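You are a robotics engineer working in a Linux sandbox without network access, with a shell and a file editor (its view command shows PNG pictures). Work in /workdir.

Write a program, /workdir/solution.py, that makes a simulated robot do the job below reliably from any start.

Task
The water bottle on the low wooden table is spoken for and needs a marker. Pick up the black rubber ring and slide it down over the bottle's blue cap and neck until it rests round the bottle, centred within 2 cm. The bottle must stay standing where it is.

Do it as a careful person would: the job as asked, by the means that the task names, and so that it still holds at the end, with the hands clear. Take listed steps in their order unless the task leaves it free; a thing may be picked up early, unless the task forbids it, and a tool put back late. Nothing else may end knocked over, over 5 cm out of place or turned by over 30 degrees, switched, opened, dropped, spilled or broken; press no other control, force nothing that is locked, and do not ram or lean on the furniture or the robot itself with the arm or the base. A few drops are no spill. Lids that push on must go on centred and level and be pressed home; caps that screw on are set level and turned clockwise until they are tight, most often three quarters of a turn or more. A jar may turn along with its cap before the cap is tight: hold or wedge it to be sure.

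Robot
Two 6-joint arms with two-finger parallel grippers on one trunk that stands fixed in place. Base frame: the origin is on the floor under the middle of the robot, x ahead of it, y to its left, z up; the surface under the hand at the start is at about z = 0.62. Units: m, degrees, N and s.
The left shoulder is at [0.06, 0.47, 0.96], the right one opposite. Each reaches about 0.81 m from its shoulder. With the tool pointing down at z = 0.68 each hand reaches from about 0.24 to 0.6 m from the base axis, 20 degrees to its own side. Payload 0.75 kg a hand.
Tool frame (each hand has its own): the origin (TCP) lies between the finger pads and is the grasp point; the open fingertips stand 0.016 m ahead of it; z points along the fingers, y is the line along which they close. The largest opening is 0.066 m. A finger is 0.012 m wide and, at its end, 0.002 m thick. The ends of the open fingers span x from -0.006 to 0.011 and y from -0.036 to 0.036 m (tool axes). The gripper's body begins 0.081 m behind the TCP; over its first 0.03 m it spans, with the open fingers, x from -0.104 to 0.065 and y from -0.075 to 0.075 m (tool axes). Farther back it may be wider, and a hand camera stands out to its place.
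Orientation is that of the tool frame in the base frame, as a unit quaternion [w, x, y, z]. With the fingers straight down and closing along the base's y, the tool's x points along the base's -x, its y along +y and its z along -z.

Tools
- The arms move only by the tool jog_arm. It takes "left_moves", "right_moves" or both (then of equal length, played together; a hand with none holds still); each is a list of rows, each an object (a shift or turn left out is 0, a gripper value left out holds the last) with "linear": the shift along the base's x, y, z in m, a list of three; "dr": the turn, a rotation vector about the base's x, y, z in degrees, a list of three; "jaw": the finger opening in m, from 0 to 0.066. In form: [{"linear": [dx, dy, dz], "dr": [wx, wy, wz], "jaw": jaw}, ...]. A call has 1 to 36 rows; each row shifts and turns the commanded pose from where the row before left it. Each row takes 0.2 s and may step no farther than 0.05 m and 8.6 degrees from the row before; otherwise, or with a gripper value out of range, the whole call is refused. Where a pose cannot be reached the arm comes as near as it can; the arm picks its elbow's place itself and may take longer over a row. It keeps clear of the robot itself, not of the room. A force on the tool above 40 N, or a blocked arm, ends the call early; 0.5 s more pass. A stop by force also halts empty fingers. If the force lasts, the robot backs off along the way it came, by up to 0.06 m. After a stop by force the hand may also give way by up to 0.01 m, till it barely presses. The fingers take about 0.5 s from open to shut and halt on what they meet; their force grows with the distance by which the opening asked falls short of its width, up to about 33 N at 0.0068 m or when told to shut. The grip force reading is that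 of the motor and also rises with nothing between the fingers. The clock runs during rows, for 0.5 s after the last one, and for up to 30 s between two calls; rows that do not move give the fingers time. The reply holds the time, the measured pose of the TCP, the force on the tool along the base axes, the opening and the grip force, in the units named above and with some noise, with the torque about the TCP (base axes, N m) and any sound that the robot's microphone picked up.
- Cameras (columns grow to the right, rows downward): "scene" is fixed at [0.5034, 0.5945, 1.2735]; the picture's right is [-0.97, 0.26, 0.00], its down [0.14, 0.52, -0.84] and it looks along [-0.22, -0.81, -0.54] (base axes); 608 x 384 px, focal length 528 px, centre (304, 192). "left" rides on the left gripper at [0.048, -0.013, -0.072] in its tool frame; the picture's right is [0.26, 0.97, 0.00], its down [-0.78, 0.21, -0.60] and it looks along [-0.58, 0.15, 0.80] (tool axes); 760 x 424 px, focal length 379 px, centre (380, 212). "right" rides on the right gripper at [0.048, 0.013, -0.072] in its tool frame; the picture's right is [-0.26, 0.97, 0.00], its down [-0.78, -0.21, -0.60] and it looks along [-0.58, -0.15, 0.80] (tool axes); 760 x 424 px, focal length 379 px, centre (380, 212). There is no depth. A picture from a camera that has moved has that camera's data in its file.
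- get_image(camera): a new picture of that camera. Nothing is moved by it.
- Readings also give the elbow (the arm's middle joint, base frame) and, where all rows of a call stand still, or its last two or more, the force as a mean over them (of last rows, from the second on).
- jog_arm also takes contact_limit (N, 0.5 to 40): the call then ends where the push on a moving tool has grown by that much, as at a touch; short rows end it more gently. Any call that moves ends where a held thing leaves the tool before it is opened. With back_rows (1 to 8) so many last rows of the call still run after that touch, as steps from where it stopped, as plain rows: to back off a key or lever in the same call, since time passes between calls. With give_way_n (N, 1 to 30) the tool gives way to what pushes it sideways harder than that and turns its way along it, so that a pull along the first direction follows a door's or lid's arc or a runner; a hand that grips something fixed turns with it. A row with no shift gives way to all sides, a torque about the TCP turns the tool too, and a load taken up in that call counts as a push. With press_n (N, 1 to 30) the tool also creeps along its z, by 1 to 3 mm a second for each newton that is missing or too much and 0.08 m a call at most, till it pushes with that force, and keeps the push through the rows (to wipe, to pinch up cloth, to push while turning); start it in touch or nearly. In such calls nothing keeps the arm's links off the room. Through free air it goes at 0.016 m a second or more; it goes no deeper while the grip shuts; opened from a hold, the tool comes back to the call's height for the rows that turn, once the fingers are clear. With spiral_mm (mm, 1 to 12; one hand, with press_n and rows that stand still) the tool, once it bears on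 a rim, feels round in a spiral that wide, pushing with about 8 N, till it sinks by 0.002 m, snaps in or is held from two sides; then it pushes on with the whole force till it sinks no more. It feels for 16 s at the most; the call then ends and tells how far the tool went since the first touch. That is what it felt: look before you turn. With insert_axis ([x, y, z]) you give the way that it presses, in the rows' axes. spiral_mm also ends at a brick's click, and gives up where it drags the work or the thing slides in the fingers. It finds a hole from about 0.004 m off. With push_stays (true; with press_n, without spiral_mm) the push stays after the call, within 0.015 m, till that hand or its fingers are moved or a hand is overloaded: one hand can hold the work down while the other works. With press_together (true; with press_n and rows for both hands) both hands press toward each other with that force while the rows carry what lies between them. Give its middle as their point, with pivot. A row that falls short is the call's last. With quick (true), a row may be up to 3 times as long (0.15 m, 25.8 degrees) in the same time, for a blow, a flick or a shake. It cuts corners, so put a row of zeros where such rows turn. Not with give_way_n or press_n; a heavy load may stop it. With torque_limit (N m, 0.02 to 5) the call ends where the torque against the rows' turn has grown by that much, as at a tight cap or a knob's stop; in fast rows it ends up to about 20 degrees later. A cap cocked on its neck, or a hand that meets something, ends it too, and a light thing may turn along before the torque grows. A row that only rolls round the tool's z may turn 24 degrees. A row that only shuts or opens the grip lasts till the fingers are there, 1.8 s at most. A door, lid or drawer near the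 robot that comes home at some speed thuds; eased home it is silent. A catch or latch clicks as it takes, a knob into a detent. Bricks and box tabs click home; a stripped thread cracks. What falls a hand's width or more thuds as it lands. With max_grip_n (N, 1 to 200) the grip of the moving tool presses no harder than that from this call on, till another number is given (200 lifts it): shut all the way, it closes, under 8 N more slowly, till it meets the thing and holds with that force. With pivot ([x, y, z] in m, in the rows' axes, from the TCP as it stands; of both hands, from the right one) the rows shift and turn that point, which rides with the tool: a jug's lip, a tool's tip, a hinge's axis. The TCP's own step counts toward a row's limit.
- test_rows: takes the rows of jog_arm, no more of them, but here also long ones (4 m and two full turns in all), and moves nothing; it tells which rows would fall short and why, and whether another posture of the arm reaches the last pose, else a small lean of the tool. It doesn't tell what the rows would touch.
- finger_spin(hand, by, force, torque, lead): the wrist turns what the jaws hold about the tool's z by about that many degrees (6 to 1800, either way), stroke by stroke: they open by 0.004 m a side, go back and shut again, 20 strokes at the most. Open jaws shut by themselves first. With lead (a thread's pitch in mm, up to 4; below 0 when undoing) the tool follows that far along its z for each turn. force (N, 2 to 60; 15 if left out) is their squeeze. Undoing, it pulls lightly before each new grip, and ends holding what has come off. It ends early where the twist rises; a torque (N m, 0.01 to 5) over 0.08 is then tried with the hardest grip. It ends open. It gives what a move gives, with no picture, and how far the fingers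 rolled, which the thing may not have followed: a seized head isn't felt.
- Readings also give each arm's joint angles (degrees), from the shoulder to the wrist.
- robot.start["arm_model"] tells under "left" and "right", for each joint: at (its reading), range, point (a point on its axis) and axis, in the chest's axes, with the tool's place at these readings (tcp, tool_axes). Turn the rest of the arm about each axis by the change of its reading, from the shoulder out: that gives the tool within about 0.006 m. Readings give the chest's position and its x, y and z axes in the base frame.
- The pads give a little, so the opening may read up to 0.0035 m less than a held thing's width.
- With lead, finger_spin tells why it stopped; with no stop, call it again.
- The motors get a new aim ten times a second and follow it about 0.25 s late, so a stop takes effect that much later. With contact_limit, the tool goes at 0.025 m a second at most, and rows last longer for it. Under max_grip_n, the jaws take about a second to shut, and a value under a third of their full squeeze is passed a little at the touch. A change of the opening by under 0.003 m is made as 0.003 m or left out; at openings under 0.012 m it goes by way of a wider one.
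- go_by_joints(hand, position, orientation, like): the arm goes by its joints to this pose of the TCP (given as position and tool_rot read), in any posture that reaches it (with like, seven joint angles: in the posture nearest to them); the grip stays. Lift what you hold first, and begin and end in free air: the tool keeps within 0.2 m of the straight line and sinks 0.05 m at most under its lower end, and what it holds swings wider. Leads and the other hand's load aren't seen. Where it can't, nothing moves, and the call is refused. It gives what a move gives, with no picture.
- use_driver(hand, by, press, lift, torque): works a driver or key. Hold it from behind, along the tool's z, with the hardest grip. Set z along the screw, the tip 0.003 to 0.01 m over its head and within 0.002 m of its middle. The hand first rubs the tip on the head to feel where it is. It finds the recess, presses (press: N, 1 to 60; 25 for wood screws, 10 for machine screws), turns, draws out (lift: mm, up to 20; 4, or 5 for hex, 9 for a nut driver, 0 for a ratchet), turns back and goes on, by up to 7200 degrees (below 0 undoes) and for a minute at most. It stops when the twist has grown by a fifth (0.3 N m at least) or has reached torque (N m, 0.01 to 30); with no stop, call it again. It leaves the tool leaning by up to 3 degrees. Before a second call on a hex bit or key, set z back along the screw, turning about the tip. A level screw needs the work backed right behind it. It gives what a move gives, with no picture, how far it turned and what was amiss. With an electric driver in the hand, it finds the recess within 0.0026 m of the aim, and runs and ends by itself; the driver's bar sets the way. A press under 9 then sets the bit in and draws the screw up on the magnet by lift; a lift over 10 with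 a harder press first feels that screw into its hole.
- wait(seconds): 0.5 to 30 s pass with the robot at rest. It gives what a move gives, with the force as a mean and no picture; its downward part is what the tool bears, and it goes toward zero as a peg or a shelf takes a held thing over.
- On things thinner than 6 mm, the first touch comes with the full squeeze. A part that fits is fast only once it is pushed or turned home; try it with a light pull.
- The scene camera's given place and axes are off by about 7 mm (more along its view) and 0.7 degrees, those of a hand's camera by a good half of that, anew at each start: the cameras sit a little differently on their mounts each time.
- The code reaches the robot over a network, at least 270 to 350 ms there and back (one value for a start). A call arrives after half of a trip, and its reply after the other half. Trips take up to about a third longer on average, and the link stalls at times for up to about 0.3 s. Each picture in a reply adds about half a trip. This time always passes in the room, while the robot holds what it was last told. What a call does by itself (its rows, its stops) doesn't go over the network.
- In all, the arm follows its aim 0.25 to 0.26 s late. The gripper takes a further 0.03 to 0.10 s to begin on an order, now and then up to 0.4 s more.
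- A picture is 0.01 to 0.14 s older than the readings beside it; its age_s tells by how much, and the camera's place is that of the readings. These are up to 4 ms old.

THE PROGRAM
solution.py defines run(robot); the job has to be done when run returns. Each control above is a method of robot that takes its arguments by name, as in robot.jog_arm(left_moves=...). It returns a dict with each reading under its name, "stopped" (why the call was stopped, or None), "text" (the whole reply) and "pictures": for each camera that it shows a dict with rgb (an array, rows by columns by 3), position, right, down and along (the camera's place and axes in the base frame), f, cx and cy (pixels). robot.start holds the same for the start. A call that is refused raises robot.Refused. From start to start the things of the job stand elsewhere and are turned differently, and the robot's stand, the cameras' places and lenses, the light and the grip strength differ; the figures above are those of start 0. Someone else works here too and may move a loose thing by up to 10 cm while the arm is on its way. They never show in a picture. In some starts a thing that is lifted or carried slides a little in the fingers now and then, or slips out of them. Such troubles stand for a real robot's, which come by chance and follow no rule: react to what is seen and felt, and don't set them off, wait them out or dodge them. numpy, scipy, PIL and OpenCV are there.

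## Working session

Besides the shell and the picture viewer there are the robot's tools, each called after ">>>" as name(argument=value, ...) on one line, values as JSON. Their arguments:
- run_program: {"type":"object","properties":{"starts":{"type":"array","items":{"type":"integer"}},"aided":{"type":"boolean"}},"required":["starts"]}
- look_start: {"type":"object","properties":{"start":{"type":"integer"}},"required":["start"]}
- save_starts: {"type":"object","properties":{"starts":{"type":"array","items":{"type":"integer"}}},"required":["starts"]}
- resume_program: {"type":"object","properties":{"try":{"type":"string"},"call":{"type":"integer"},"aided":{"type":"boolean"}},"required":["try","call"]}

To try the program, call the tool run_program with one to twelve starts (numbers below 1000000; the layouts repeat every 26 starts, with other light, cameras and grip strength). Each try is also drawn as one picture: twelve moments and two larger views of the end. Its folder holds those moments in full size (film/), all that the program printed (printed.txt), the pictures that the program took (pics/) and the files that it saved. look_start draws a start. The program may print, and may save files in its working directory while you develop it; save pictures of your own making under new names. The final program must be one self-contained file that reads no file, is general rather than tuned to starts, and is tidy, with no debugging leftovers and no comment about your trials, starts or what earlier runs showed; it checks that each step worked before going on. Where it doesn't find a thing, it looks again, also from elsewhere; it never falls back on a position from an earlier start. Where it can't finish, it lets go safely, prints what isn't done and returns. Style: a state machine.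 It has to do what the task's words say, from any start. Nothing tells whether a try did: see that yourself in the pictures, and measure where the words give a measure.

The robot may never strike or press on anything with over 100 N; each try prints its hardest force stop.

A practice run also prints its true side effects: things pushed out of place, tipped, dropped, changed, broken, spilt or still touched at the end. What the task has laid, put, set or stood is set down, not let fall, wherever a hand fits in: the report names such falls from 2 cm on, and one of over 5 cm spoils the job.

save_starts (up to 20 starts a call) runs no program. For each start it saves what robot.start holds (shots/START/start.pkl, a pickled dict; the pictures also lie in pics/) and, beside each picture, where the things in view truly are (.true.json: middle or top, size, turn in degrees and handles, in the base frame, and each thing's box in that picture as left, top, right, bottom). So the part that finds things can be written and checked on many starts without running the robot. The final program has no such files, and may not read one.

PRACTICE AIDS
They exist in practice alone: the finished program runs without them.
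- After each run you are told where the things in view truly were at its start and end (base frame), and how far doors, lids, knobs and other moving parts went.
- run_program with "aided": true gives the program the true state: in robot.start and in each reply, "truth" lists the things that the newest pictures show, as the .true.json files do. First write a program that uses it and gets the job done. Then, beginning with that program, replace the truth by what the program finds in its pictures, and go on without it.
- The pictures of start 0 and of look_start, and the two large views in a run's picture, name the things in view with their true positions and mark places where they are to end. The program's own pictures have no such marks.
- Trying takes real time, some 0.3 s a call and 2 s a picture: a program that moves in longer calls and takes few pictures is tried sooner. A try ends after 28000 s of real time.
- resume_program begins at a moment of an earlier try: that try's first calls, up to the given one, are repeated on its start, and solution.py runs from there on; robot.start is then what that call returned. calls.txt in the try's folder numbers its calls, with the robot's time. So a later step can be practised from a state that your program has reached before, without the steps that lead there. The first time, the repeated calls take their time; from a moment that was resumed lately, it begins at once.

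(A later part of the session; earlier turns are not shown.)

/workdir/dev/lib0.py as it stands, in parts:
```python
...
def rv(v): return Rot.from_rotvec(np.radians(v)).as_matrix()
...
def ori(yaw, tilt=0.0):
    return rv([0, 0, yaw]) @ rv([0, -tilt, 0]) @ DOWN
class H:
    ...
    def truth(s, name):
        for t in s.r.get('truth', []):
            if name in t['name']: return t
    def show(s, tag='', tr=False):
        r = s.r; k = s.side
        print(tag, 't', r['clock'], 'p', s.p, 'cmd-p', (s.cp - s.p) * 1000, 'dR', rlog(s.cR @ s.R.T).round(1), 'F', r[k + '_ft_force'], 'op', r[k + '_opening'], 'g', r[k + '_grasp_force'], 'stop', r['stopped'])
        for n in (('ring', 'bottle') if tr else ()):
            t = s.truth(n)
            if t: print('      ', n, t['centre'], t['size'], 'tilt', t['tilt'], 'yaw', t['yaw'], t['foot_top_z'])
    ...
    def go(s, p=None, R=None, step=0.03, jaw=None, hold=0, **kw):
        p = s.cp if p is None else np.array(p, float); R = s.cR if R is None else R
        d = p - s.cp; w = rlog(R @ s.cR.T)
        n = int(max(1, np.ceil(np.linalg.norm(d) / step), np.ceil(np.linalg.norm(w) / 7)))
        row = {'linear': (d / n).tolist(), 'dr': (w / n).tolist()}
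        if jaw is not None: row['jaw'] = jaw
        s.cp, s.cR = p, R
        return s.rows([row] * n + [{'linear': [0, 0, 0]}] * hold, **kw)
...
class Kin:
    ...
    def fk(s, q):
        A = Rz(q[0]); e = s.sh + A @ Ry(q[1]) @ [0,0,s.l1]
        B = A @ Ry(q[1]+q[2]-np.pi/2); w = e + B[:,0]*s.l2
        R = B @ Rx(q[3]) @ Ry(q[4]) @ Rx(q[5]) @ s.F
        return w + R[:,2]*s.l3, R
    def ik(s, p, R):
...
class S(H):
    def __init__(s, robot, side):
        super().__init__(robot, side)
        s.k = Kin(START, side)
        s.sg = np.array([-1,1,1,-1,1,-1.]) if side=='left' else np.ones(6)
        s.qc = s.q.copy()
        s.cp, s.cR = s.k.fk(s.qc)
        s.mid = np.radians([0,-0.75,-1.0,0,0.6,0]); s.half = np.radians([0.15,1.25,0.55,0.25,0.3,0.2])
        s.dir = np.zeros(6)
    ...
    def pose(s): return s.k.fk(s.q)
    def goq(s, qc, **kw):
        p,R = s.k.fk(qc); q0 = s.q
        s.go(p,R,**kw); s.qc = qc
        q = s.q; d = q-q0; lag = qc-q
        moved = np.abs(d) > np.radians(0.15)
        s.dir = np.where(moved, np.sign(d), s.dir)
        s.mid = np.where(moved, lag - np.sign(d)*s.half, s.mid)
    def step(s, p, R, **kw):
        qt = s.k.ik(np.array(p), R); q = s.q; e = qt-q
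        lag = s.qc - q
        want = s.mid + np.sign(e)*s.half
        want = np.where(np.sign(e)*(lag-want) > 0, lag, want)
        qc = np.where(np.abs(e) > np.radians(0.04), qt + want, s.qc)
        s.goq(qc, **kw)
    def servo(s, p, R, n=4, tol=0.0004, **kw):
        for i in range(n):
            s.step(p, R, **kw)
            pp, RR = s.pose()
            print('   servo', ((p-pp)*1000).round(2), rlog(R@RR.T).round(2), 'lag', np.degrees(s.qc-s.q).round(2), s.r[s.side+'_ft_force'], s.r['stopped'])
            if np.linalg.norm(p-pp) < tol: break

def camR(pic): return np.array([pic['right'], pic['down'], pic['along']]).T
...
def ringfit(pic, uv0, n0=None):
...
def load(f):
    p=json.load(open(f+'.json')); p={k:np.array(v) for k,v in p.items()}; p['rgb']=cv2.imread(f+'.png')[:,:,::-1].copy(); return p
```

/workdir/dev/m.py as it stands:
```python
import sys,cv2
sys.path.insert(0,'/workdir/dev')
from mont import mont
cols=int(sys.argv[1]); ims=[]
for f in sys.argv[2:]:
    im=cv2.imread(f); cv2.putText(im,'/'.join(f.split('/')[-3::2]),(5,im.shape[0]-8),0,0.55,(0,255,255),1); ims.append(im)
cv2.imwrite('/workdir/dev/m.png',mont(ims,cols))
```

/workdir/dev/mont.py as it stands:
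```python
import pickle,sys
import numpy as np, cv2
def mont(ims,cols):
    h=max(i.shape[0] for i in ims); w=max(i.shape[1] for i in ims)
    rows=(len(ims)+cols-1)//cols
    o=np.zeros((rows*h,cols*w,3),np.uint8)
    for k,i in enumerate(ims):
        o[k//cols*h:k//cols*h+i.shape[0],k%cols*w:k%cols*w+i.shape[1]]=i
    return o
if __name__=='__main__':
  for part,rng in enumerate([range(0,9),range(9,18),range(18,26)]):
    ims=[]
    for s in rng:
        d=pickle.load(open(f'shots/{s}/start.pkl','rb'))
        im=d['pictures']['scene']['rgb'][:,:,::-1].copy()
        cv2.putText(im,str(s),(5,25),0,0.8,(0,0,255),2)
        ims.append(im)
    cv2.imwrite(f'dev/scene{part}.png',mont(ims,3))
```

>>> run_program(starts=[11], aided=true)

```text
start 11: the program crashed; ended at 47 s after 32 calls; force stops 0; side effects: none; picture: runs/007_start11/film.png
truly, at the start (base frame, m): rubber sealing ring middle [0.346, 0.005, 0.623], turned 155.0 degrees; water bottle middle [0.42, 0.41, 0.733], turned 156.0 degrees; copper washer middle [0.46, -0.076, 0.622], turned 90.0 degrees
truly, at the end (base frame, m): rubber sealing ring middle [0.347, 0.006, 0.623], turned 156.0 degrees; water bottle middle [0.42, 0.41, 0.733], turned 156.0 degrees
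, 0.41, 0.733] [0.06, 0.057, 0.227] tilt 0 yaw 156.0 [0.62, 0.847]
grip t 35.8 p [0.3532 0.0073 0.6392] cmd-p [ -1.3855  -6.3018 -22.3028] dR [-0.3  1.1  0.9] F [7.7, -13.5, 5.1] op 0.033 g 3.1 stop None
       ring [0.347, 0.006, 0.623] [0.036, 0.036, 0.005] tilt 0 yaw 156.0 [0.62, 0.625]
       bottle [0.42, 0.41, 0.733] [0.06, 0.057, 0.227] tilt 0 yaw 156.0 [0.62, 0.847]
   servo [-10.29  12.5  -30.82] [2.36 1.18 0.1 ] lag [-0.15  1.26 -4.31 -1.01  0.46 -0.67] [0.5, -0.8, -8.6] None
lift t 38.1 p [ 0.3635 -0.0052  0.7   ] cmd-p [  5.6199 -17.4823   8.1757] dR [-2.7 -0.6  0.9] F [0.5, -0.8, -8.6] op 0.0197 g 0.0 stop None
       ring [0.347, 0.006, 0.623] [0.036, 0.036, 0.005] tilt 0 yaw 156.0 [0.62, 0.625]
       bottle [0.42, 0.41, 0.733] [0.06, 0.057, 0.227] tilt 0 yaw 156.0 [0.62, 0.847]
   servo [-11.98  15.28 -15.82] [1.16 1.15 0.39] lag [-0.08 -0.63  1.92 -0.71 -2.25 -1.03] [12.5, -17.0, -1.8] None
lift t 41.4 p [0.358  0.0897 0.9358] cmd-p [-3.0311 -1.2398 -4.487 ] dR [-1.2 -0.   1. ] F [12.5, -17.0, -1.8] op 0.0 g 7.8 stop None
       ring [0.347, 0.006, 0.623] [0.036, 0.036, 0.005] tilt 0 yaw 156.0 [0.62, 0.625]
       bottle [0.42, 0.41, 0.733] [0.06, 0.057, 0.227] tilt 0 yaw 156.0 [0.62, 0.847]
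   servo [ -0.41   1.91 -10.7 ] [ 0.09  0.48 -0.73] lag [ 0.18  0.48  2.69 -1.16 -4.27 -0.48] [14.6, -3.9, -0.3] None
   servo [ 2.49 -1.58  2.93] [-0.32 -0.47  0.04] lag [ 0.14  2.85  2.21 -0.93 -4.18 -0.04] [2.7, -2.0, 6.0] None
over t 46.2 p [0.4175 0.4116 0.8971] cmd-p [ -3.5226  -1.5364 -28.1282] dR [-0.6  1.   0.5] F [2.7, -2.0, 6.0] op 0.0 g 7.5 stop None
       ring [0.347, 0.006, 0.623] [0.036, 0.036, 0.005] tilt 0 yaw 156.0 [0.62, 0.625]
       bottle [0.42, 0.41, 0.733] [0.06, 0.057, 0.227] tilt 0 yaw 156.0 [0.62, 0.847]
Traceback (most recent call last):
  File "solution.py", line 181, in run
    h.servo(p+np.array([bot[0],bot[1],0.847+dz])-t, R); h.pic('left');h.show('over',True);
    ~~~~~~~^^^^^^^^^^^^^^^^^^^^^^^^^^^^^^^^^^^^^^^^^^^
  File "solution.py", line 107, in servo
    s.step(p, R, **kw)
    ~~~~~~^^^^^^^^^^^^
  File "solution.py", line 99, in step
    qt = s.k.ik(np.array(p), R); q = s.q; e = qt-q
                                              ~~^~
TypeError: unsupported operand type(s) for -: 'NoneType' and 'float'
```

```bash
cd /workdir; grep -v '^       bottle' runs/007_start11/printed.txt | head -36; python3 dev/m.py 2 $(ls runs/007_start11/pics/*.png | tail -n +7 | head -4)
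```

```text
   servo [ 1.01 -4.15  0.58] [-0.33 -0.23  0.35] lag [-0.25  1.08 -2.72  0.27  1.15 -0.55] [-10.2, 18.2, 6.9] None
   servo [0.41 0.16 0.76] [-0.   -0.02 -0.16] lag [-0.21  0.99 -2.71  0.26  1.81 -0.36] [-11.5, 20.8, 6.3] None
cam [ 11.7005 -58.4662 161.8641] base [0.3515 0.0153 0.611 ] n [-0.2755 -2.0175] ri 0.013505004015452229 rms 0.14823590455373795
off [0.0048 0.0021 0.0207] ring-tip [0.0004 0.0089 0.0706]
   servo [ 1.46 -0.45  0.46] [-0.31 -0.3   0.12] lag [ 0.16  0.85 -2.51  0.38  1.33 -0.48] [-14.7, 21.8, 8.4] None
   servo [ 0.05 -1.14  2.68] [-0.21  0.06 -0.28] lag [ 0.16 -1.94 -1.39  0.2   0.84 -0.11] [14.2, -23.6, -11.8] None
   servo [ 2.27 -2.56  2.24] [-0.43 -0.59  0.21] lag [ 0.12 -2.04 -1.71  0.02  1.18 -0.13] [3.4, -8.1, -10.8] None
   servo [-2.56  2.85 -2.83] [ 0.67  0.38 -0.16] lag [ 0.08 -1.87 -2.52  0.55  0.89 -0.46] [-0.4, 0.5, -7.1] None
cam [  2.4982 -40.2561 126.8236] base [0.3515 0.0137 0.6123] n [ 0.1644 -2.3398] ri 0.013500371717998543 rms 0.16440887798321951
off [0.0039 0.0023 0.0206] ring-tip [ 0.004  -0.0016  0.0316]
   servo [-2.8   1.66 -3.51] [ 0.56  0.69 -0.11] lag [-0.19  1.17 -2.91  0.19  1.57 -0.16] [-8.9, 15.5, 8.6] None
   servo [1.3  0.37 0.68] [-0.01 -0.34  0.07] lag [-0.16  1.01 -2.7   0.03  1.95  0.02] [-7.4, 12.1, 6.8] None
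   servo [-0.06 -0.44  0.96] [-0.27  0.12  0.14] lag [-0.13 -1.7  -1.38  0.24  1.17 -0.31] [12.0, -18.5, -11.4] None
   servo [ 2.83 -2.94  3.86] [-0.19 -0.44 -0.26] lag [ 0.15 -1.7  -2.27  0.07  1.67  0.17] [12.7, -23.4, -14.0] None
cam [  2.5648 -18.0976 113.6137] base [0.3519 0.0131 0.6127] n [ 0.6133 -2.5535] ri 0.01368084281454215 rms 0.20973183058874073
off [0.0046 0.0021 0.0204] ring-tip [-0.0055  0.001   0.0077]
   servo [-1.9   1.41 -5.37] [0.01 0.21 0.15] lag [ 0.1   1.21 -3.04  0.37  1.65  0.09] [-15.1, 21.8, 9.1] None
   servo [-0.64  0.48 -1.88] [0.1  0.2  0.28] lag [ 0.14  1.48 -2.12 -0.28  1.14 -0.5 ] [1.0, -2.7, 2.8] None
   servo [-0.33  0.68 -1.88] [ 0.19  0.07 -0.04] lag [ 0.12  1.76 -3.4  -0.23  1.84 -0.48] [-3.5, 5.5, 5.0] None
   servo [-1.82  0.19 -1.88] [0.09 0.41 0.15] lag [ 0.08  2.03 -3.57 -0.1   2.03 -0.48] [-6.6, 9.2, 6.2] None
cam [  2.1012 -23.7693 108.9453] base [0.352  0.0132 0.613 ] n [ 0.4897 -2.5493] ri 0.013586108860757557 rms 0.2003494194278059
ring-tip [ 0.0015 -0.0014  0.0074]
   servo [-2.    0.45 -9.87] [0.08 0.41 0.14] lag [ 0.07  3.48 -4.52 -0.96  0.93 -0.48] [-6.1, 9.6, 6.5] None
   servo [-2.21  0.75 -9.36] [0.29 0.54 0.05] lag [-0.18  4.97 -5.65 -1.32  1.11 -0.38] [4.2, -6.9, 3.5] None
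down t 31.1 p [0.3549 0.0067 0.6403] cmd-p [ -3.0855  -5.7018 -23.4028] dR [-0.2  1.2  0.9] F [4.2, -6.9, 3.5] op 0.0461 g 0.1 stop None
       ring [0.346, 0.005, 0.623] [0.036, 0.036, 0.005] tilt 0 yaw 155.0 [0.62, 0.625]
grip t 35.8 p [0.3532 0.0073 0.6392] cmd-p [ -1.3855  -6.3018 -22.3028] dR [-0.3  1.1  0.9] F [7.7, -13.5, 5.1] op 0.033 g 3.1 stop None
       ring [0.347, 0.006, 0.623] [0.036, 0.036, 0.005] tilt 0 yaw 156.0 [0.62, 0.625]
   servo [-10.29  12.5  -30.82] [2.36 1.18 0.1 ] lag [-0.15  1.26 -4.31 -1.01  0.46 -0.67] [0.5, -0.8, -8.6] None
lift t 38.1 p [ 0.3635 -0.0052  0.7   ] cmd-p [  5.6199 -17.4823   8.1757] dR [-2.7 -0.6  0.9] F [0.5, -0.8, -8.6] op 0.0197 g 0.0 stop None
       ring [0.347, 0.006, 0.623] [0.036, 0.036, 0.005] tilt 0 yaw 156.0 [0.62, 0.625]
   servo [-11.98  15.28 -15.82] [1.16 1.15 0.39] lag [-0.08 -0.63  1.92 -0.71 -2.25 -1.03] [12.5, -17.0, -1.8] None
lift t 41.4 p [0.358  0.0897 0.9358] cmd-p [-3.0311 -1.2398 -4.487 ] dR [-1.2 -0.   1. ] F [12.5, -17.0, -1.8] op 0.0 g 7.8 stop None
       ring [0.347, 0.006, 0.623] [0.036, 0.036, 0.005] tilt 0 yaw 156.0 [0.62, 0.625]
   servo [ -0.41   1.91 -10.7 ] [ 0.09  0.48 -0.73] lag [ 0.18  0.48  2.69 -1.16 -4.27 -0.48] [14.6, -3.9, -0.3] None
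   servo [ 2.49 -1.58  2.93] [-0.32 -0.47  0.04] lag [ 0.14  2.85  2.21 -0.93 -4.18 -0.04] [2.7, -2.0, 6.0] None
```

View /workdir/dev/m.png

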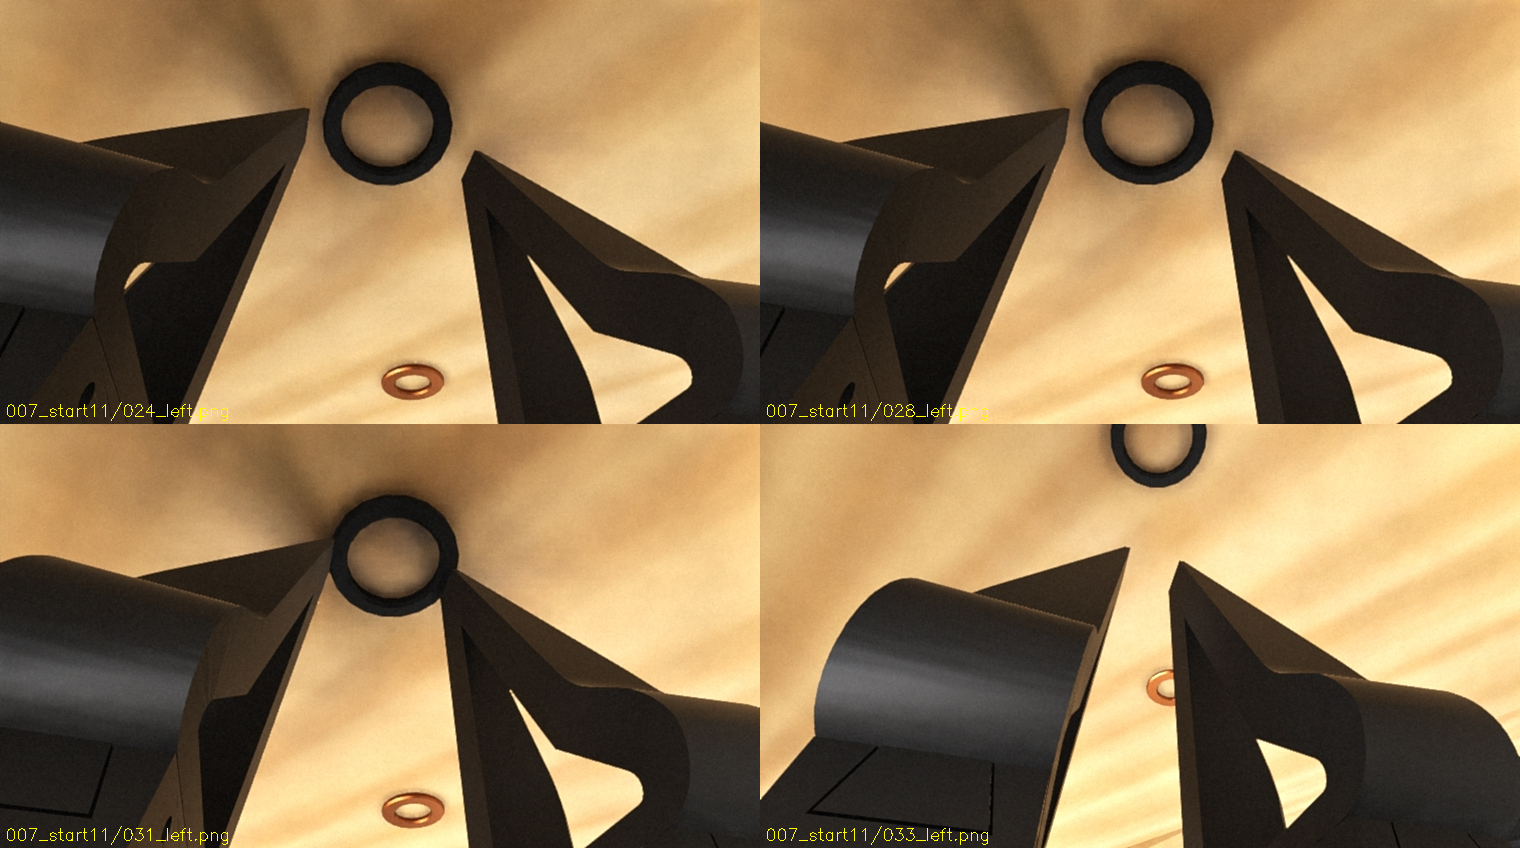

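```bash
cd /workdir; ls runs/007_start11/pics/*.png; cat > dev/zz.py <<'E'
import sys,cv2,numpy as np
sys.path.insert(0,'/workdir/dev')
from mont import mont
# zz.py cols x0 y0 x1 y1 scale gamma files
cols,x0,y0,x1,y1=map(int,sys.argv[1:6]); sc=float(sys.argv[6]); g=float(sys.argv[7]); ims=[]
for f in sys.argv[8:]:
    im=cv2.imread(f)[y0:y1,x0:x1]; im=(255*(im/255.)**g).astype('uint8')
    im=cv2.resize(im,None,fx=sc,fy=sc,interpolation=cv2.INTER_CUBIC)
    cv2.putText(im,'/'.join(f.split('/')[-3::2]),(5,im.shape[0]-8),0,0.45,(0,255,255),1); ims.append(im)
cv2.imwrite('/workdir/dev/z.png',mont(ims,cols))
E
python3 dev/zz.py 2 280 50 500 210 4 0.5 runs/007_start11/pics/0{28,31,33,35}_left.png
```

```text
runs/007_start11/pics/000_left.png
runs/007_start11/pics/000_right.png
runs/007_start11/pics/000_scene.png
runs/007_start11/pics/006_left.png
runs/007_start11/pics/012_left.png
runs/007_start11/pics/018_left.png
runs/007_start11/pics/024_left.png
runs/007_start11/pics/028_left.png
runs/007_start11/pics/031_left.png
runs/007_start11/pics/033_left.png
runs/007_start11/pics/036_left.png
runs/007_start11/pics/039_left.png[ WARN:0@0.044] global loadsave.cpp:275 findDecoder imread_('runs/007_start11/pics/035_left.png'): can't open/read file: check file path/integrity
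Traceback (most recent call last):
  File "/workdir/dev/zz.py", line 7, in <module>
    im=cv2.imread(f)[y0:y1,x0:x1]; im=(255*(im/255.)**g).astype('uint8')
       ~~~~~~~~~~~~~^^^^^^^^^^^^^
TypeError: 'NoneType' object is not subscriptable
```

View /workdir/dev/z.png

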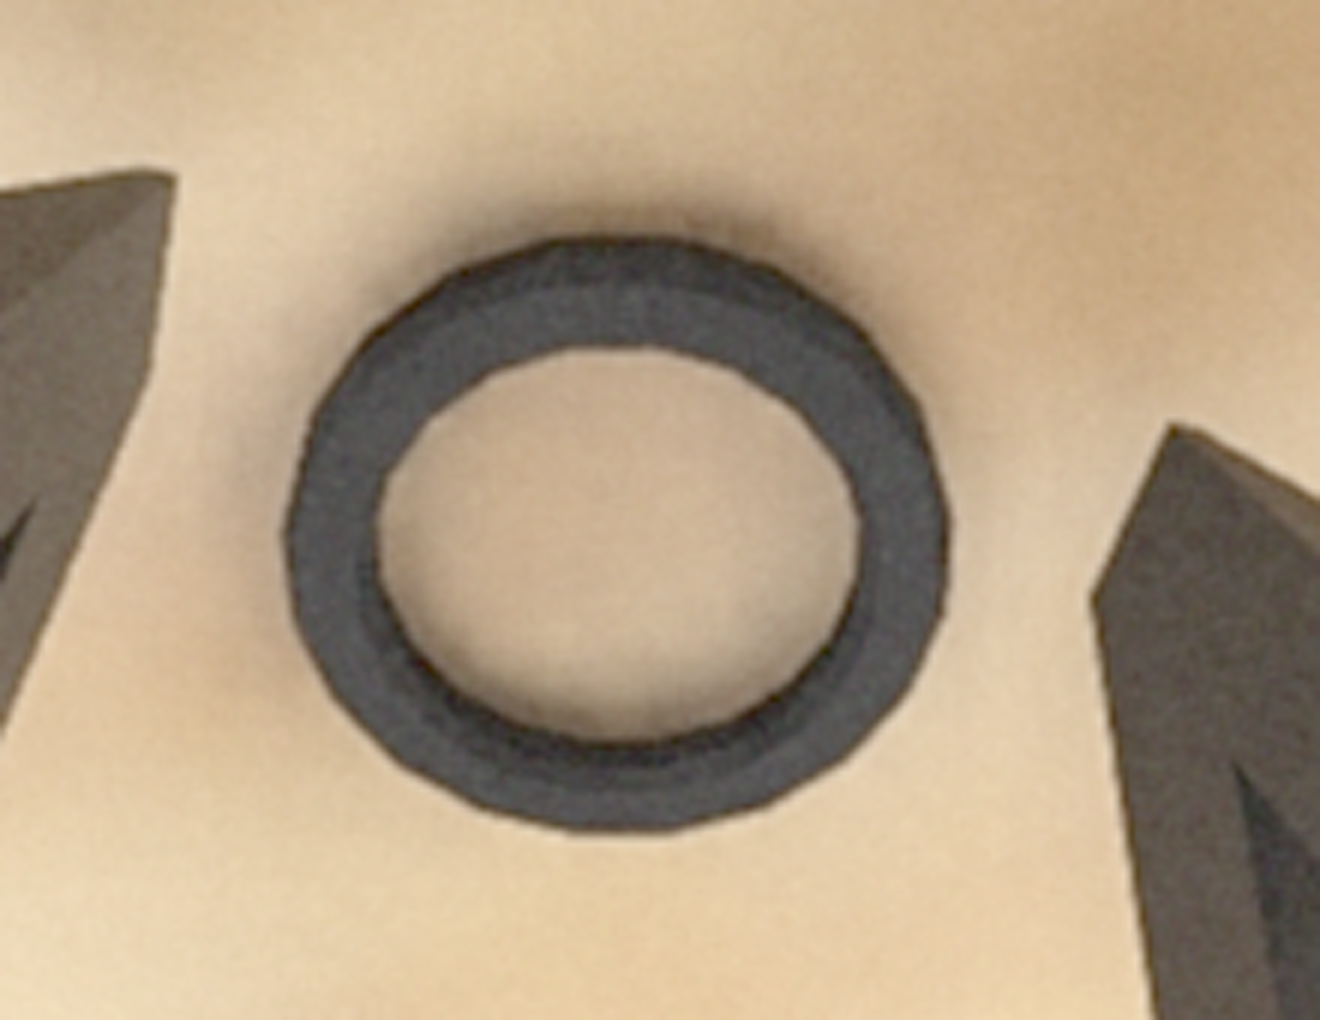

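```bash
cd /workdir; python3 dev/zz.py 2 280 50 500 210 4 0.5 runs/007_start11/pics/0{28,31,33,36}_left.png
```

```text
(no output)
```

View /workdir/dev/z.png

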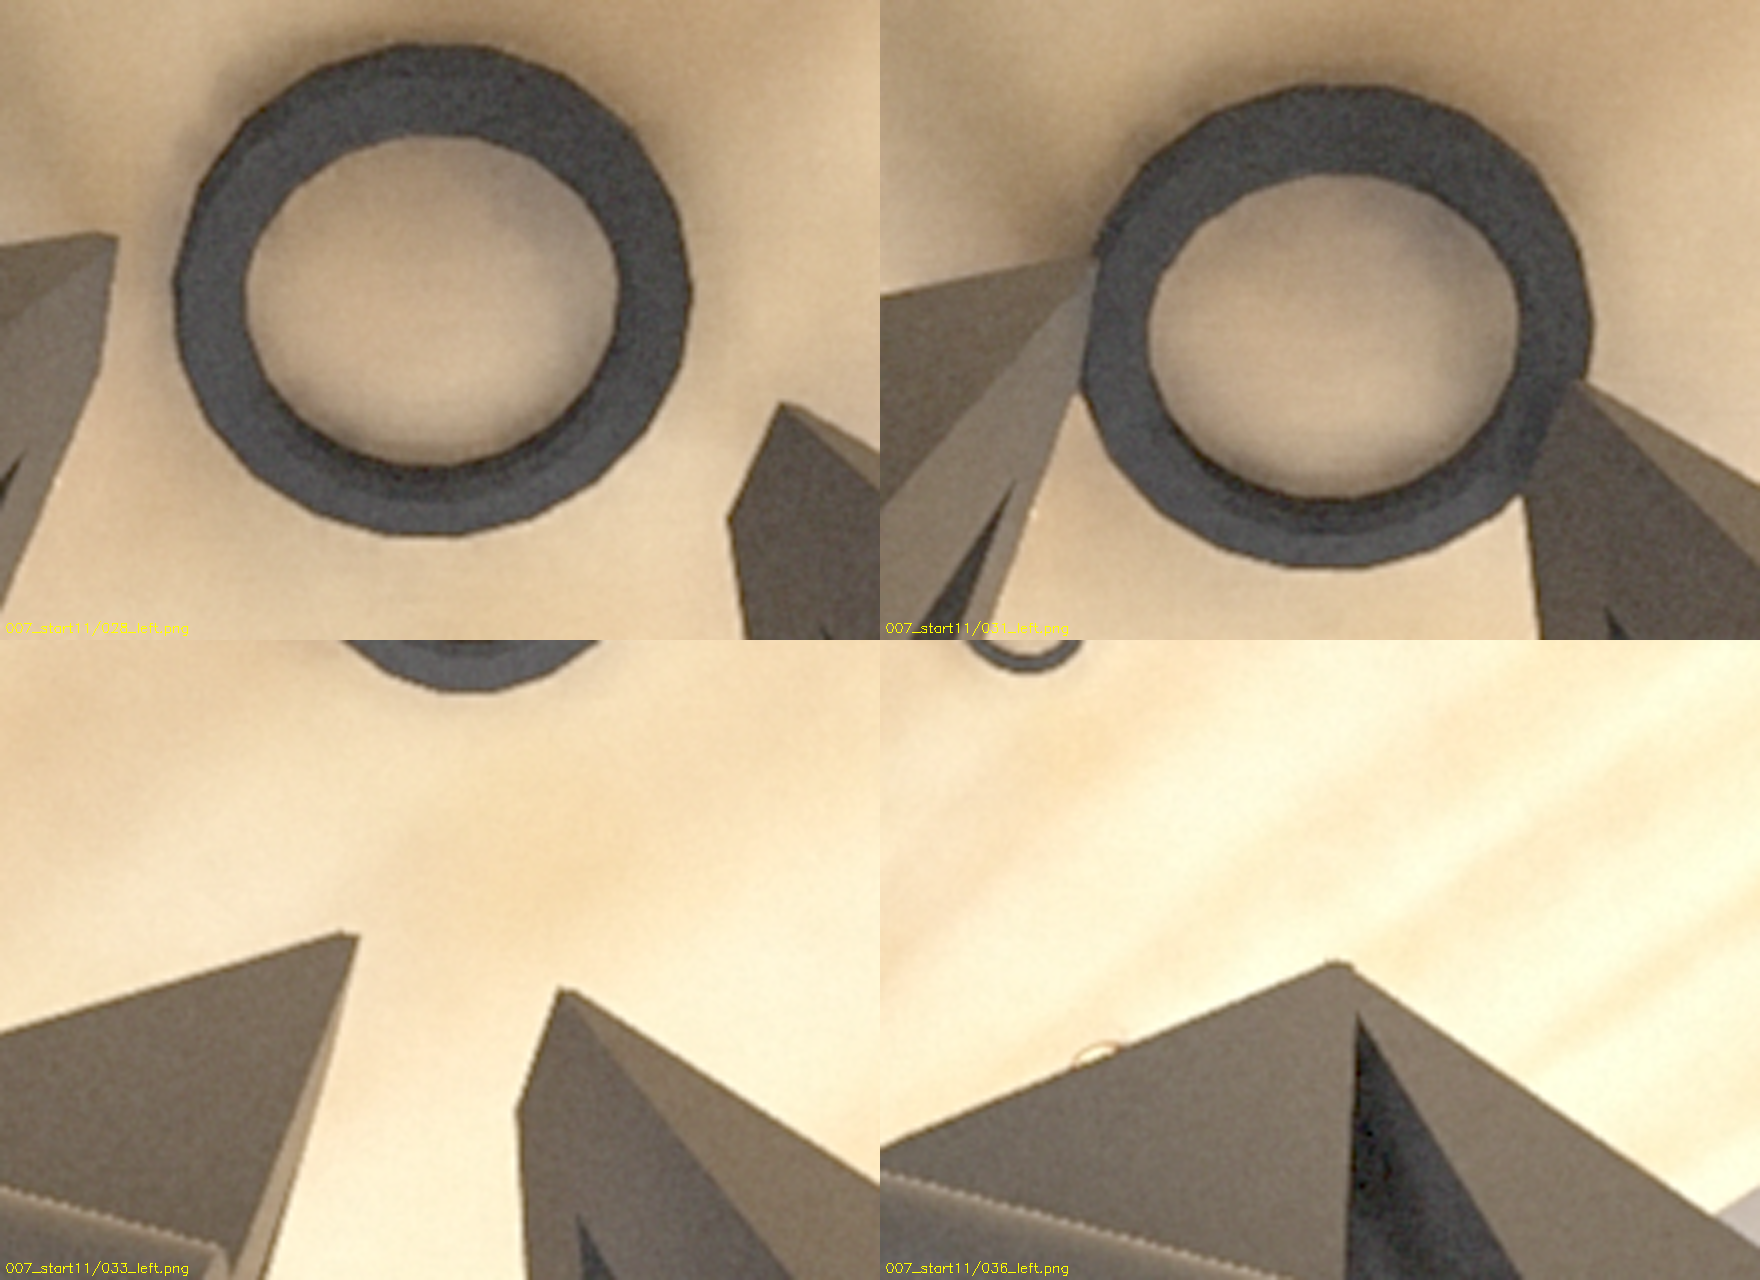

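```bash
cd /workdir; cat > dev/e2.py <<'E'
def run(robot):
    o = H(robot, 'right')
    o.go([0.35,-0.42,1.02], ori(0))
    h = S(robot, 'left'); h.r = o.r
    k = h.k; log=[]
    def rec(tag):
        log.append(dict(tag=tag,qc=k.ik(h.cp,h.cR),qraw=h.qraw,q=h.q,r={a:b for a,b in h.r.items() if a.startswith('left') or a in('clock','stopped')}))
    rng=np.random.default_rng(0)
    h.go([0.346,0.05,0.95], ori(-40)); rec('a')
    for P,R in (([0.346,0.005,0.68],ori(-55,20)),([0.35,0.25,0.95],ori(-30,20))):
        h.go(P, R); rec('b')
        for i in range(4): h.go(); rec('still')
        q = k.ik(h.cp,h.cR)
        sg = np.array([1,1,-1,1,1,1.]); sc=np.array([0.3,1,0.6,0.3,0.4,0.3])
        for sgn,n,st in ((1,6,0.3),(-1,14,0.3),(1,14,0.3),(-1,1,4),(1,1,4),(-1,1,4),(1,1,3),(-1,1,2.5)):
            for i in range(n):
                q = q + sgn*np.radians(st)*sg*sc
                p,R = k.fk(q); h.go(p,R); rec('%+d'%sgn)
        h.go(hold=10); rec('hold')
        h.r=robot.wait(seconds=5); rec('wait')
        h.go([0.346,0.05,0.95]); rec('up')
    pickle.dump(log,open('log.pkl','wb'))
E
cat dev/lib0.py dev/e2.py > solution.py
```

```text
(no output)
```

>>> run_program(starts=[11], aided=true)

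```text
start 11: the program ran to its end; ended at 132 s after 96 calls; force stops 0; side effects: none; picture: runs/008_start11/film.png
truly, at the start (base frame, m): rubber sealing ring middle [0.346, 0.005, 0.623], turned 155.0 degrees; water bottle middle [0.42, 0.41, 0.733], turned 156.0 degrees; copper washer middle [0.46, -0.076, 0.622], turned 90.0 degrees
truly, at the end (base frame, m): rubber sealing ring middle [0.346, 0.005, 0.623], turned 155.0 degrees; water bottle middle [0.42, 0.41, 0.733], turned 156.0 degrees; copper washer middle [0.46, -0.076, 0.622], turned 90.0 degrees
```

```bash
cd /workdir; ls runs/008*; cat > dev/t.py <<'E'
exec(open('dev/lib0.py').read())
import glob
log=pickle.load(open(glob.glob('runs/008*/**/log.pkl',recursive=True)[0],'rb'))
np.set_printoptions(formatter={'float':lambda x:'%6.2f'%x})
for l in log[:58]:
    print('%5s'%l['tag'],np.degrees(l['qraw'])[:5],'lag',np.degrees(l['qc']-l['q']),(np.array(l['r']['left_position'])*1000))
E
python3 dev/t.py
```

```text
calls.txt
film
film.png
log.pkl
pics
printed.txt
solution.py
    a [-55.70  43.03  53.97   0.10  83.30] lag [ -0.03   0.33  -1.08  -0.09   0.43   0.35] [344.90  52.70 947.30]
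    b [-58.80  64.13  74.47   4.10  21.60] lag [ -0.08   0.62  -1.33  -0.57   0.58   0.57] [344.80   9.60 680.40]
still [-58.80  64.33  74.47   4.20  21.40] lag [ -0.05   0.39  -1.29  -0.67   0.80   0.57] [344.60   9.60 678.60]
still [-58.80  64.33  74.47   4.20  21.40] lag [ -0.05   0.39  -1.29  -0.67   0.80   0.57] [344.60   9.60 678.60]
still [-58.80  64.33  74.47   4.20  21.40] lag [ -0.05   0.39  -1.29  -0.67   0.80   0.57] [344.60   9.60 678.60]
still [-58.80  64.33  74.47   4.20  21.40] lag [ -0.05   0.39  -1.29  -0.67   0.80   0.57] [344.60   9.60 678.60]
   +1 [-58.80  64.43  74.47   4.20  21.20] lag [  0.01   0.63  -1.52  -0.58   1.09   0.66] [344.70   9.80 678.10]
   +1 [-58.80  64.93  74.37   4.20  21.60] lag [  0.12   0.49  -1.59  -0.49   0.81   0.65] [343.20  12.10 674.00]
   +1 [-58.80  65.13  74.17   4.10  21.30] lag [  0.20   0.51  -1.61  -0.30   1.22   0.64] [343.50  11.40 672.40]
   +1 [-58.70  65.43  74.17   4.30  21.40] lag [  0.18   0.58  -1.80  -0.41   1.22   0.73] [343.80  13.50 670.10]
   +1 [-58.60  65.83  73.97   4.30  21.70] lag [  0.14   0.44  -1.72  -0.32   1.08   0.02] [344.30  15.20 666.80]
   +1 [-58.60  66.03  73.97   4.30  21.70] lag [  0.21   0.51  -1.88  -0.24   1.22   0.11] [344.00  16.10 664.80]
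   -1 [-58.60  66.03  73.97   4.30  21.70] lag [  0.11   0.21  -1.70  -0.33   1.09   0.02] [344.00  16.20 664.70]
   -1 [-58.60  66.03  73.87   3.60  21.80] lag [  0.05  -0.12  -1.39   0.29   0.90  -0.17] [343.30  15.10 664.90]
   -1 [-58.60  66.03  73.87   4.00  21.80] lag [ -0.05  -0.42  -1.21  -0.21   0.78   0.14] [343.80  15.40 664.90]
   -1 [-58.60  66.03  73.87   3.70  21.80] lag [ -0.13  -0.72  -1.03   0.01   0.65   0.05] [343.40  15.20 664.90]
   -1 [-58.60  66.03  73.87   3.70  21.80] lag [ -0.15  -1.02  -0.85  -0.07   0.54   0.06] [342.80  14.80 664.90]
   -1 [-58.80  66.03  73.97   4.00  21.40] lag [ -0.09  -1.30  -0.83  -0.47   0.78   0.47] [342.00  14.20 664.80]
   -1 [-58.80  66.03  74.37   3.20  21.10] lag [ -0.17  -1.57  -1.06   0.24   0.95  -0.02] [340.00  15.20 663.60]
   -1 [-58.90  66.03  74.37   3.20  21.10] lag [ -0.21  -1.88  -0.88   0.14   0.83  -0.11] [339.60  15.00 663.50]
   -1 [-59.00  66.03  74.37   3.20  21.30] lag [ -0.14  -2.19  -0.68   0.06   0.53  -0.20] [338.00  14.70 663.20]
   -1 [-59.10  65.83  74.57   3.40  21.00] lag [ -0.16  -2.24  -0.73  -0.23   0.68   0.11] [337.90  14.00 664.90]
   -1 [-59.30  65.53  74.67   3.50  21.00] lag [ -0.08  -2.24  -0.63  -0.43   0.57   0.32] [337.20  12.50 667.30]
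   -1 [-59.30  65.03  75.17   3.50  20.60] lag [ -0.10  -2.05  -0.97  -0.51   0.84   0.63] [336.50  12.10 670.00]
   -1 [-59.50  64.83  75.27   3.60  20.60] lag [ -0.05  -2.10  -0.86  -0.71   0.73   0.84] [335.90  10.80 672.10]
   -1 [-59.60  64.63  75.27   3.20  20.60] lag [ -0.03  -2.24  -0.65  -0.39   0.63   0.55] [335.20   9.10 673.70]
   +1 [-59.60  64.53  75.37   2.50  20.50] lag [  0.07  -1.83  -0.98   0.40   0.82  -0.46] [334.10   8.90 674.10]
   +1 [-59.60  64.53  75.37   3.00  20.40] lag [  0.13  -1.57  -1.18  -0.02   1.04  -0.17] [334.90   9.30 673.80]
   +1 [-59.60  64.53  75.37   3.00  20.40] lag [  0.21  -1.26  -1.36   0.07   1.16  -0.18] [335.00   9.30 673.90]
   +1 [-59.40  64.53  75.37   2.80  20.50] lag [  0.10  -0.97  -1.51   0.36   1.19  -0.49] [336.40  10.30 673.80]
   +1 [-59.30  64.53  75.17   3.00  21.00] lag [  0.15  -0.67  -1.52   0.26   0.80  -0.40] [336.70  11.00 674.00]
   +1 [-59.30  64.53  75.17   3.00  21.00] lag [  0.22  -0.37  -1.70   0.35   0.92  -0.31] [336.90  11.10 674.00]
   +1 [-59.20  64.53  75.07   3.10  21.00] lag [  0.20  -0.08  -1.69   0.34   1.09  -0.22] [338.70  10.40 674.80]
   +1 [-59.10  64.53  74.87   3.30  21.00] lag [  0.16   0.25  -1.75   0.22   1.16  -0.13] [340.40  10.50 675.60]
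   +1 [-59.00  64.63  74.57   4.10  21.20] lag [  0.22   0.42  -1.59  -0.48   1.11   0.36] [342.10  10.00 675.70]
   +1 [-58.90  64.83  74.47   3.90  21.30] lag [  0.17   0.47  -1.70  -0.19   1.12   0.05] [342.50  11.50 673.60]
   +1 [-58.70  65.03  74.47   3.30  21.40] lag [  0.09   0.59  -1.82   0.50   1.17  -0.46] [342.90  12.50 672.10]
   +1 [-58.70  65.63  73.97   3.50  21.80] lag [  0.16   0.35  -1.51   0.39   0.88  -0.47] [343.10  13.30 668.80]
   +1 [-58.60  65.83  73.87   3.50  21.80] lag [  0.11   0.50  -1.62   0.47   0.97  -0.38] [344.00  14.30 667.70]
   +1 [-58.50  66.13  73.67   3.70  22.00] lag [  0.15   0.38  -1.58   0.37   0.92  -0.29] [344.10  15.60 664.50]
   -1 [-59.40  64.93  74.67   3.00  20.90] lag [ -0.12  -2.40  -0.27  -0.13   0.37  -0.19] [336.50   9.10 672.20]
   +1 [-58.60  66.13  73.77   4.40  21.60] lag [  0.27   0.45  -1.71  -0.33   1.29   0.21] [344.10  14.90 665.00]
   -1 [-59.50  64.83  75.07   3.20  20.80] lag [ -0.09  -2.22  -0.61  -0.34   0.49   0.21] [335.90  10.10 672.50]
   +1 [-58.90  65.13  74.37   3.70  21.30] lag [  0.23   0.49  -1.73   0.07   1.18   0.11] [342.10  11.70 672.30]
   -1 [-59.20  65.13  74.77   2.80  21.00] lag [ -0.17  -2.06  -0.61   0.22   0.49  -0.14] [337.20  11.10 670.40]
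 hold [-59.30  65.13  74.77   2.70  21.00] lag [ -0.15  -2.06  -0.64   0.31   0.48  -0.14] [336.90  11.20 670.30]
 wait [-59.30  65.13  74.77   2.70  21.00] lag [ -0.15  -2.06  -0.64   0.31   0.48  -0.14] [336.90  11.20 670.30]
   up [-55.80  31.23  79.67  -0.50  50.20] lag [  0.18  -2.01  -1.34   0.17   0.88  -0.01] [341.70  52.60 925.10]
    b [-39.20   6.13 110.27   4.20  45.40] lag [  0.32  -1.49   0.22   0.03  -0.17  -0.00] [349.00 248.20 941.60]
still [-39.00   5.93 110.47   4.20  45.40] lag [  0.16  -1.34   0.03   0.04  -0.14  -0.00] [348.90 249.50 941.50]
still [-39.00   5.93 110.47   4.20  45.40] lag [  0.16  -1.34   0.03   0.04  -0.14  -0.00] [348.90 249.50 941.50]
still [-39.00   5.93 110.47   4.20  45.40] lag [  0.16  -1.34   0.03   0.04  -0.14  -0.00] [348.90 249.50 941.50]
still [-39.00   5.93 110.47   4.20  45.40] lag [  0.16  -1.34   0.03   0.04  -0.14  -0.00] [348.90 249.50 941.50]
   +1 [-38.90   5.93 110.47   4.20  45.30] lag [  0.11  -0.99  -0.15   0.12   0.05  -0.01] [349.60 250.10 941.90]
   +1 [-38.80   5.93 110.47   4.30  45.20] lag [  0.12  -0.69  -0.34   0.11   0.27  -0.02] [350.30 250.50 942.00]
   +1 [-38.60   5.93 110.47   4.30  45.20] lag [  0.06  -0.36  -0.53   0.22   0.37  -0.03] [350.70 251.30 942.10]
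   +1 [-38.60   5.93 110.47   4.30  45.30] lag [  0.14  -0.07  -0.70   0.31   0.41  -0.04] [350.60 251.50 942.00]
   +1 [-38.60   5.93 110.47   4.90  45.30] lag [  0.19   0.19  -0.86  -0.21   0.55   0.25] [351.90 252.70 942.00]
```

```bash
cd /workdir; sed -i "s/s.half = np.radians(\[0.15,1.25,0.55,0.25,0.3,0.2\])/s.half = np.radians([0.14,1.25,0.42,0.1,0.2,0.1])/; s/s.mid = np.where(moved, lag - np.sign(d)\*s.half, s.mid)/s.mid = np.where(moved, s.mid + 0.6*(lag - np.sign(d)*s.half - s.mid), s.mid)/; s/        want = np.where(np.sign(e)\*(lag-want) > 0, lag, want)/        pass/" dev/lib0.py
cat > dev/e3.py <<'E'
TIP=np.array([3.05,-17.9,104.1])/1000
def align(a,b):
    v=np.cross(a,b); return Rot.from_rotvec(v).as_matrix()
def run(robot):
    o = H(robot, 'right')
    o.go([0.35,-0.42,1.02], ori(0))
    h = S(robot, 'left'); h.r = o.r
    ring = np.array(h.truth('ring')['centre']); bot = np.array(h.truth('bottle')['centre'])
    R = R0 = ori(-55,15)
    h.step(np.array([0.346,0.05,0.95]), R, jaw=0.046)
    h.servo(ring+[0,0,0.08], R, n=2)
    for dz in (0.03,0.010):
        pic = h.pic('left'); Rc = camR(pic)
        C,n = ringfit(pic, np.array([390,160]))
        p,Rn = h.pose(); tip = pic['position']+Rc@TIP; rc = pic['position']+Rc@C; nb = Rc@n
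        if dz>0.02: R = align(np.array([0,0,1.]), nb)@R
        off = Rn.T@(tip-p) + [0.002,0,0]
        print('off',off, 'ring-tip', (rc-tip))
        h.servo(rc+nb*dz-R@off, R, tol=0.001)
    pic = h.pic('left'); C,n = ringfit(pic, np.array([390,120]))
    p,Rn = h.pose(); print('ring-tip', camR(pic)@(C-TIP))
    h.servo(rc-nb*0.003-R@off, R, n=2)
    pic=h.pic('left'); h.show('down',True); C,n = ringfit(pic, np.array([390,120])); print('ring-tip', camR(pic)@(C-TIP))
    h.go(jaw=0.0, hold=12, max_grip_n=3); h.show('grip',True)
    h.pic('left')
    p,_=h.pose()
    h.servo(p+[0,0,0.03], R, n=1); h.show('lift',True); h.pic('left')
    h.servo(np.array([ring[0],ring[1]+0.1,0.92]), R, n=1); h.show('lift',True); h.pic('left')
    R = rv([0,0,45])@R
    h.servo(np.array([bot[0],bot[1],0.90]), R, n=2); h.pic('left');h.show('over',True); 
    for dz in (0.02,0.012,0.012):
        t=np.array(h.truth('ring')['centre']); p,_=h.pose()
        h.servo(p+np.array([bot[0],bot[1],0.847+dz])-t, R,tol=0.001); h.pic('left');h.show('over',True); 
    h.pic('scene')
E
cat dev/lib0.py dev/e3.py > solution.py
```

```text
(no output)
```

>>> run_program(starts=[11], aided=true)

```text
start 11: the program ran to its end; ended at 46 s after 32 calls; force stops 1, the hardest at 40 N; side effects: sealring is still touched; picture: runs/009_start11/film.png
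truly, at the start (base frame, m): rubber sealing ring middle [0.346, 0.005, 0.623], turned 155.0 degrees; water bottle middle [0.42, 0.41, 0.733], turned 156.0 degrees; copper washer middle [0.46, -0.076, 0.622], turned 90.0 degrees
truly, at the end (base frame, m): rubber sealing ring middle [0.42, 0.409, 0.859], turned -160.0 degrees; water bottle middle [0.42, 0.41, 0.733], turned 156.0 degrees
.057, 0.227] tilt 0 yaw 156.0 [0.62, 0.847]
   servo [ -6.07   5.18 -10.52] [ 0.53  0.48 -0.42] lag [-0.18 -1.02  1.3   0.43 -1.45 -0.98] [8.8, -12.6, -2.9] None
lift t 32.4 p [0.3521 0.0998 0.9305] cmd-p [-1.4697  1.0023  2.415 ] dR [-0.9 -0.8  0.5] F [8.8, -12.6, -2.9] op 0.0251 g 2.6 stop None
       ring [0.347, 0.101, 0.917] [0.036, 0.036, 0.005] tilt 1 yaw 155.0 [0.914, 0.92]
       bottle [0.42, 0.41, 0.733] [0.06, 0.057, 0.227] tilt 0 yaw 156.0 [0.62, 0.847]
   servo [ -2.68   1.42 -13.61] [-0.03  1.09  0.3 ] lag [ 0.13  0.57  1.38  0.52 -2.74 -1.37] [13.4, -3.5, 0.3] None
   servo [0.12 0.49 0.49] [-0.02 -0.32 -0.19] lag [ 0.14  2.27  1.19  0.34 -2.51 -1.02] [-0.9, -1.7, 5.8] None
over t 37.4 p [0.4199 0.4095 0.8995] cmd-p [ -1.8741   1.2774 -17.952 ] dR [-0.   0.9  0.7] F [-0.9, -1.7, 5.8] op 0.0251 g 2.9 stop None
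       ring [0.413, 0.41, 0.883] [0.036, 0.036, 0.005] tilt 1 yaw -160.0 [0.881, 0.886]
       bottle [0.42, 0.41, 0.733] [0.06, 0.057, 0.227] tilt 0 yaw 156.0 [0.62, 0.847]
   servo [0.7  0.43 0.01] [ 0.1  -0.37 -0.1 ] lag [ 0.05  2.31  1.25  0.88 -2.81 -1.12] [1.9, 0.4, 8.2] None
over t 39.1 p [0.4262 0.4091 0.8835] cmd-p [ -2.1093   1.5163 -18.175 ] dR [0.2 0.7 0.4] F [1.9, 0.4, 8.2] op 0.0251 g 2.6 stop None
       ring [0.42, 0.411, 0.868] [0.036, 0.036, 0.005] tilt 1 yaw -160.0 [0.865, 0.871]
       bottle [0.42, 0.41, 0.733] [0.06, 0.057, 0.227] tilt 0 yaw 156.0 [0.62, 0.847]
   servo [-0.01  0.89 -0.79] [ 0.21 -0.03 -0.15] lag [-0.17  2.4   1.2   0.87 -2.81 -1.13] [2.0, 0.0, 7.2] None
   servo [0.98 0.88 0.3 ] [ 0.15 -0.1   0.07] lag [ 0.16  2.43  1.03  1.05 -2.72 -1.33] [2.7, -2.2, 6.1] None
   servo [-0.18  0.19 -0.22] [ 0.03  0.08 -0.16] lag [ 0.13  2.39  0.24  0.64 -2.69 -1.06] [-13.0, 2.2, 1.2] None
over t 42.9 p [0.4264 0.4079 0.8747] cmd-p [  3.5379   0.3223 -13.7518] dR [-0.  -0.   0.5] F [-13.0, 2.2, 1.2] op 0.0251 g 2.2 stop None
       ring [0.42, 0.409, 0.859] [0.036, 0.036, 0.005] tilt 1 yaw -160.0 [0.856, 0.862]
       bottle [0.42, 0.41, 0.733] [0.06, 0.057, 0.227] tilt 0 yaw 156.0 [0.62, 0.847]
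   servo [-0.2   0.79 -0.17] [ 0.19 -0.07 -0.11] lag [ 0.12  2.35  0.38  0.78 -2.44 -1.04] [-13.2, 2.2, -0.3] None
over t 44.6 p [0.4266 0.4081 0.8749] cmd-p [  1.9332   0.9632 -14.484 ] dR [0.1 0.2 0.3] F [-13.2, 2.2, -0.3] op 0.0251 g 3.1 stop None
       ring [0.42, 0.409, 0.859] [0.036, 0.036, 0.005] tilt 1 yaw -160.0 [0.857, 0.862]
       bottle [0.42, 0.41, 0.733] [0.06, 0.057, 0.227] tilt 0 yaw 156.0 [0.62, 0.847]
```

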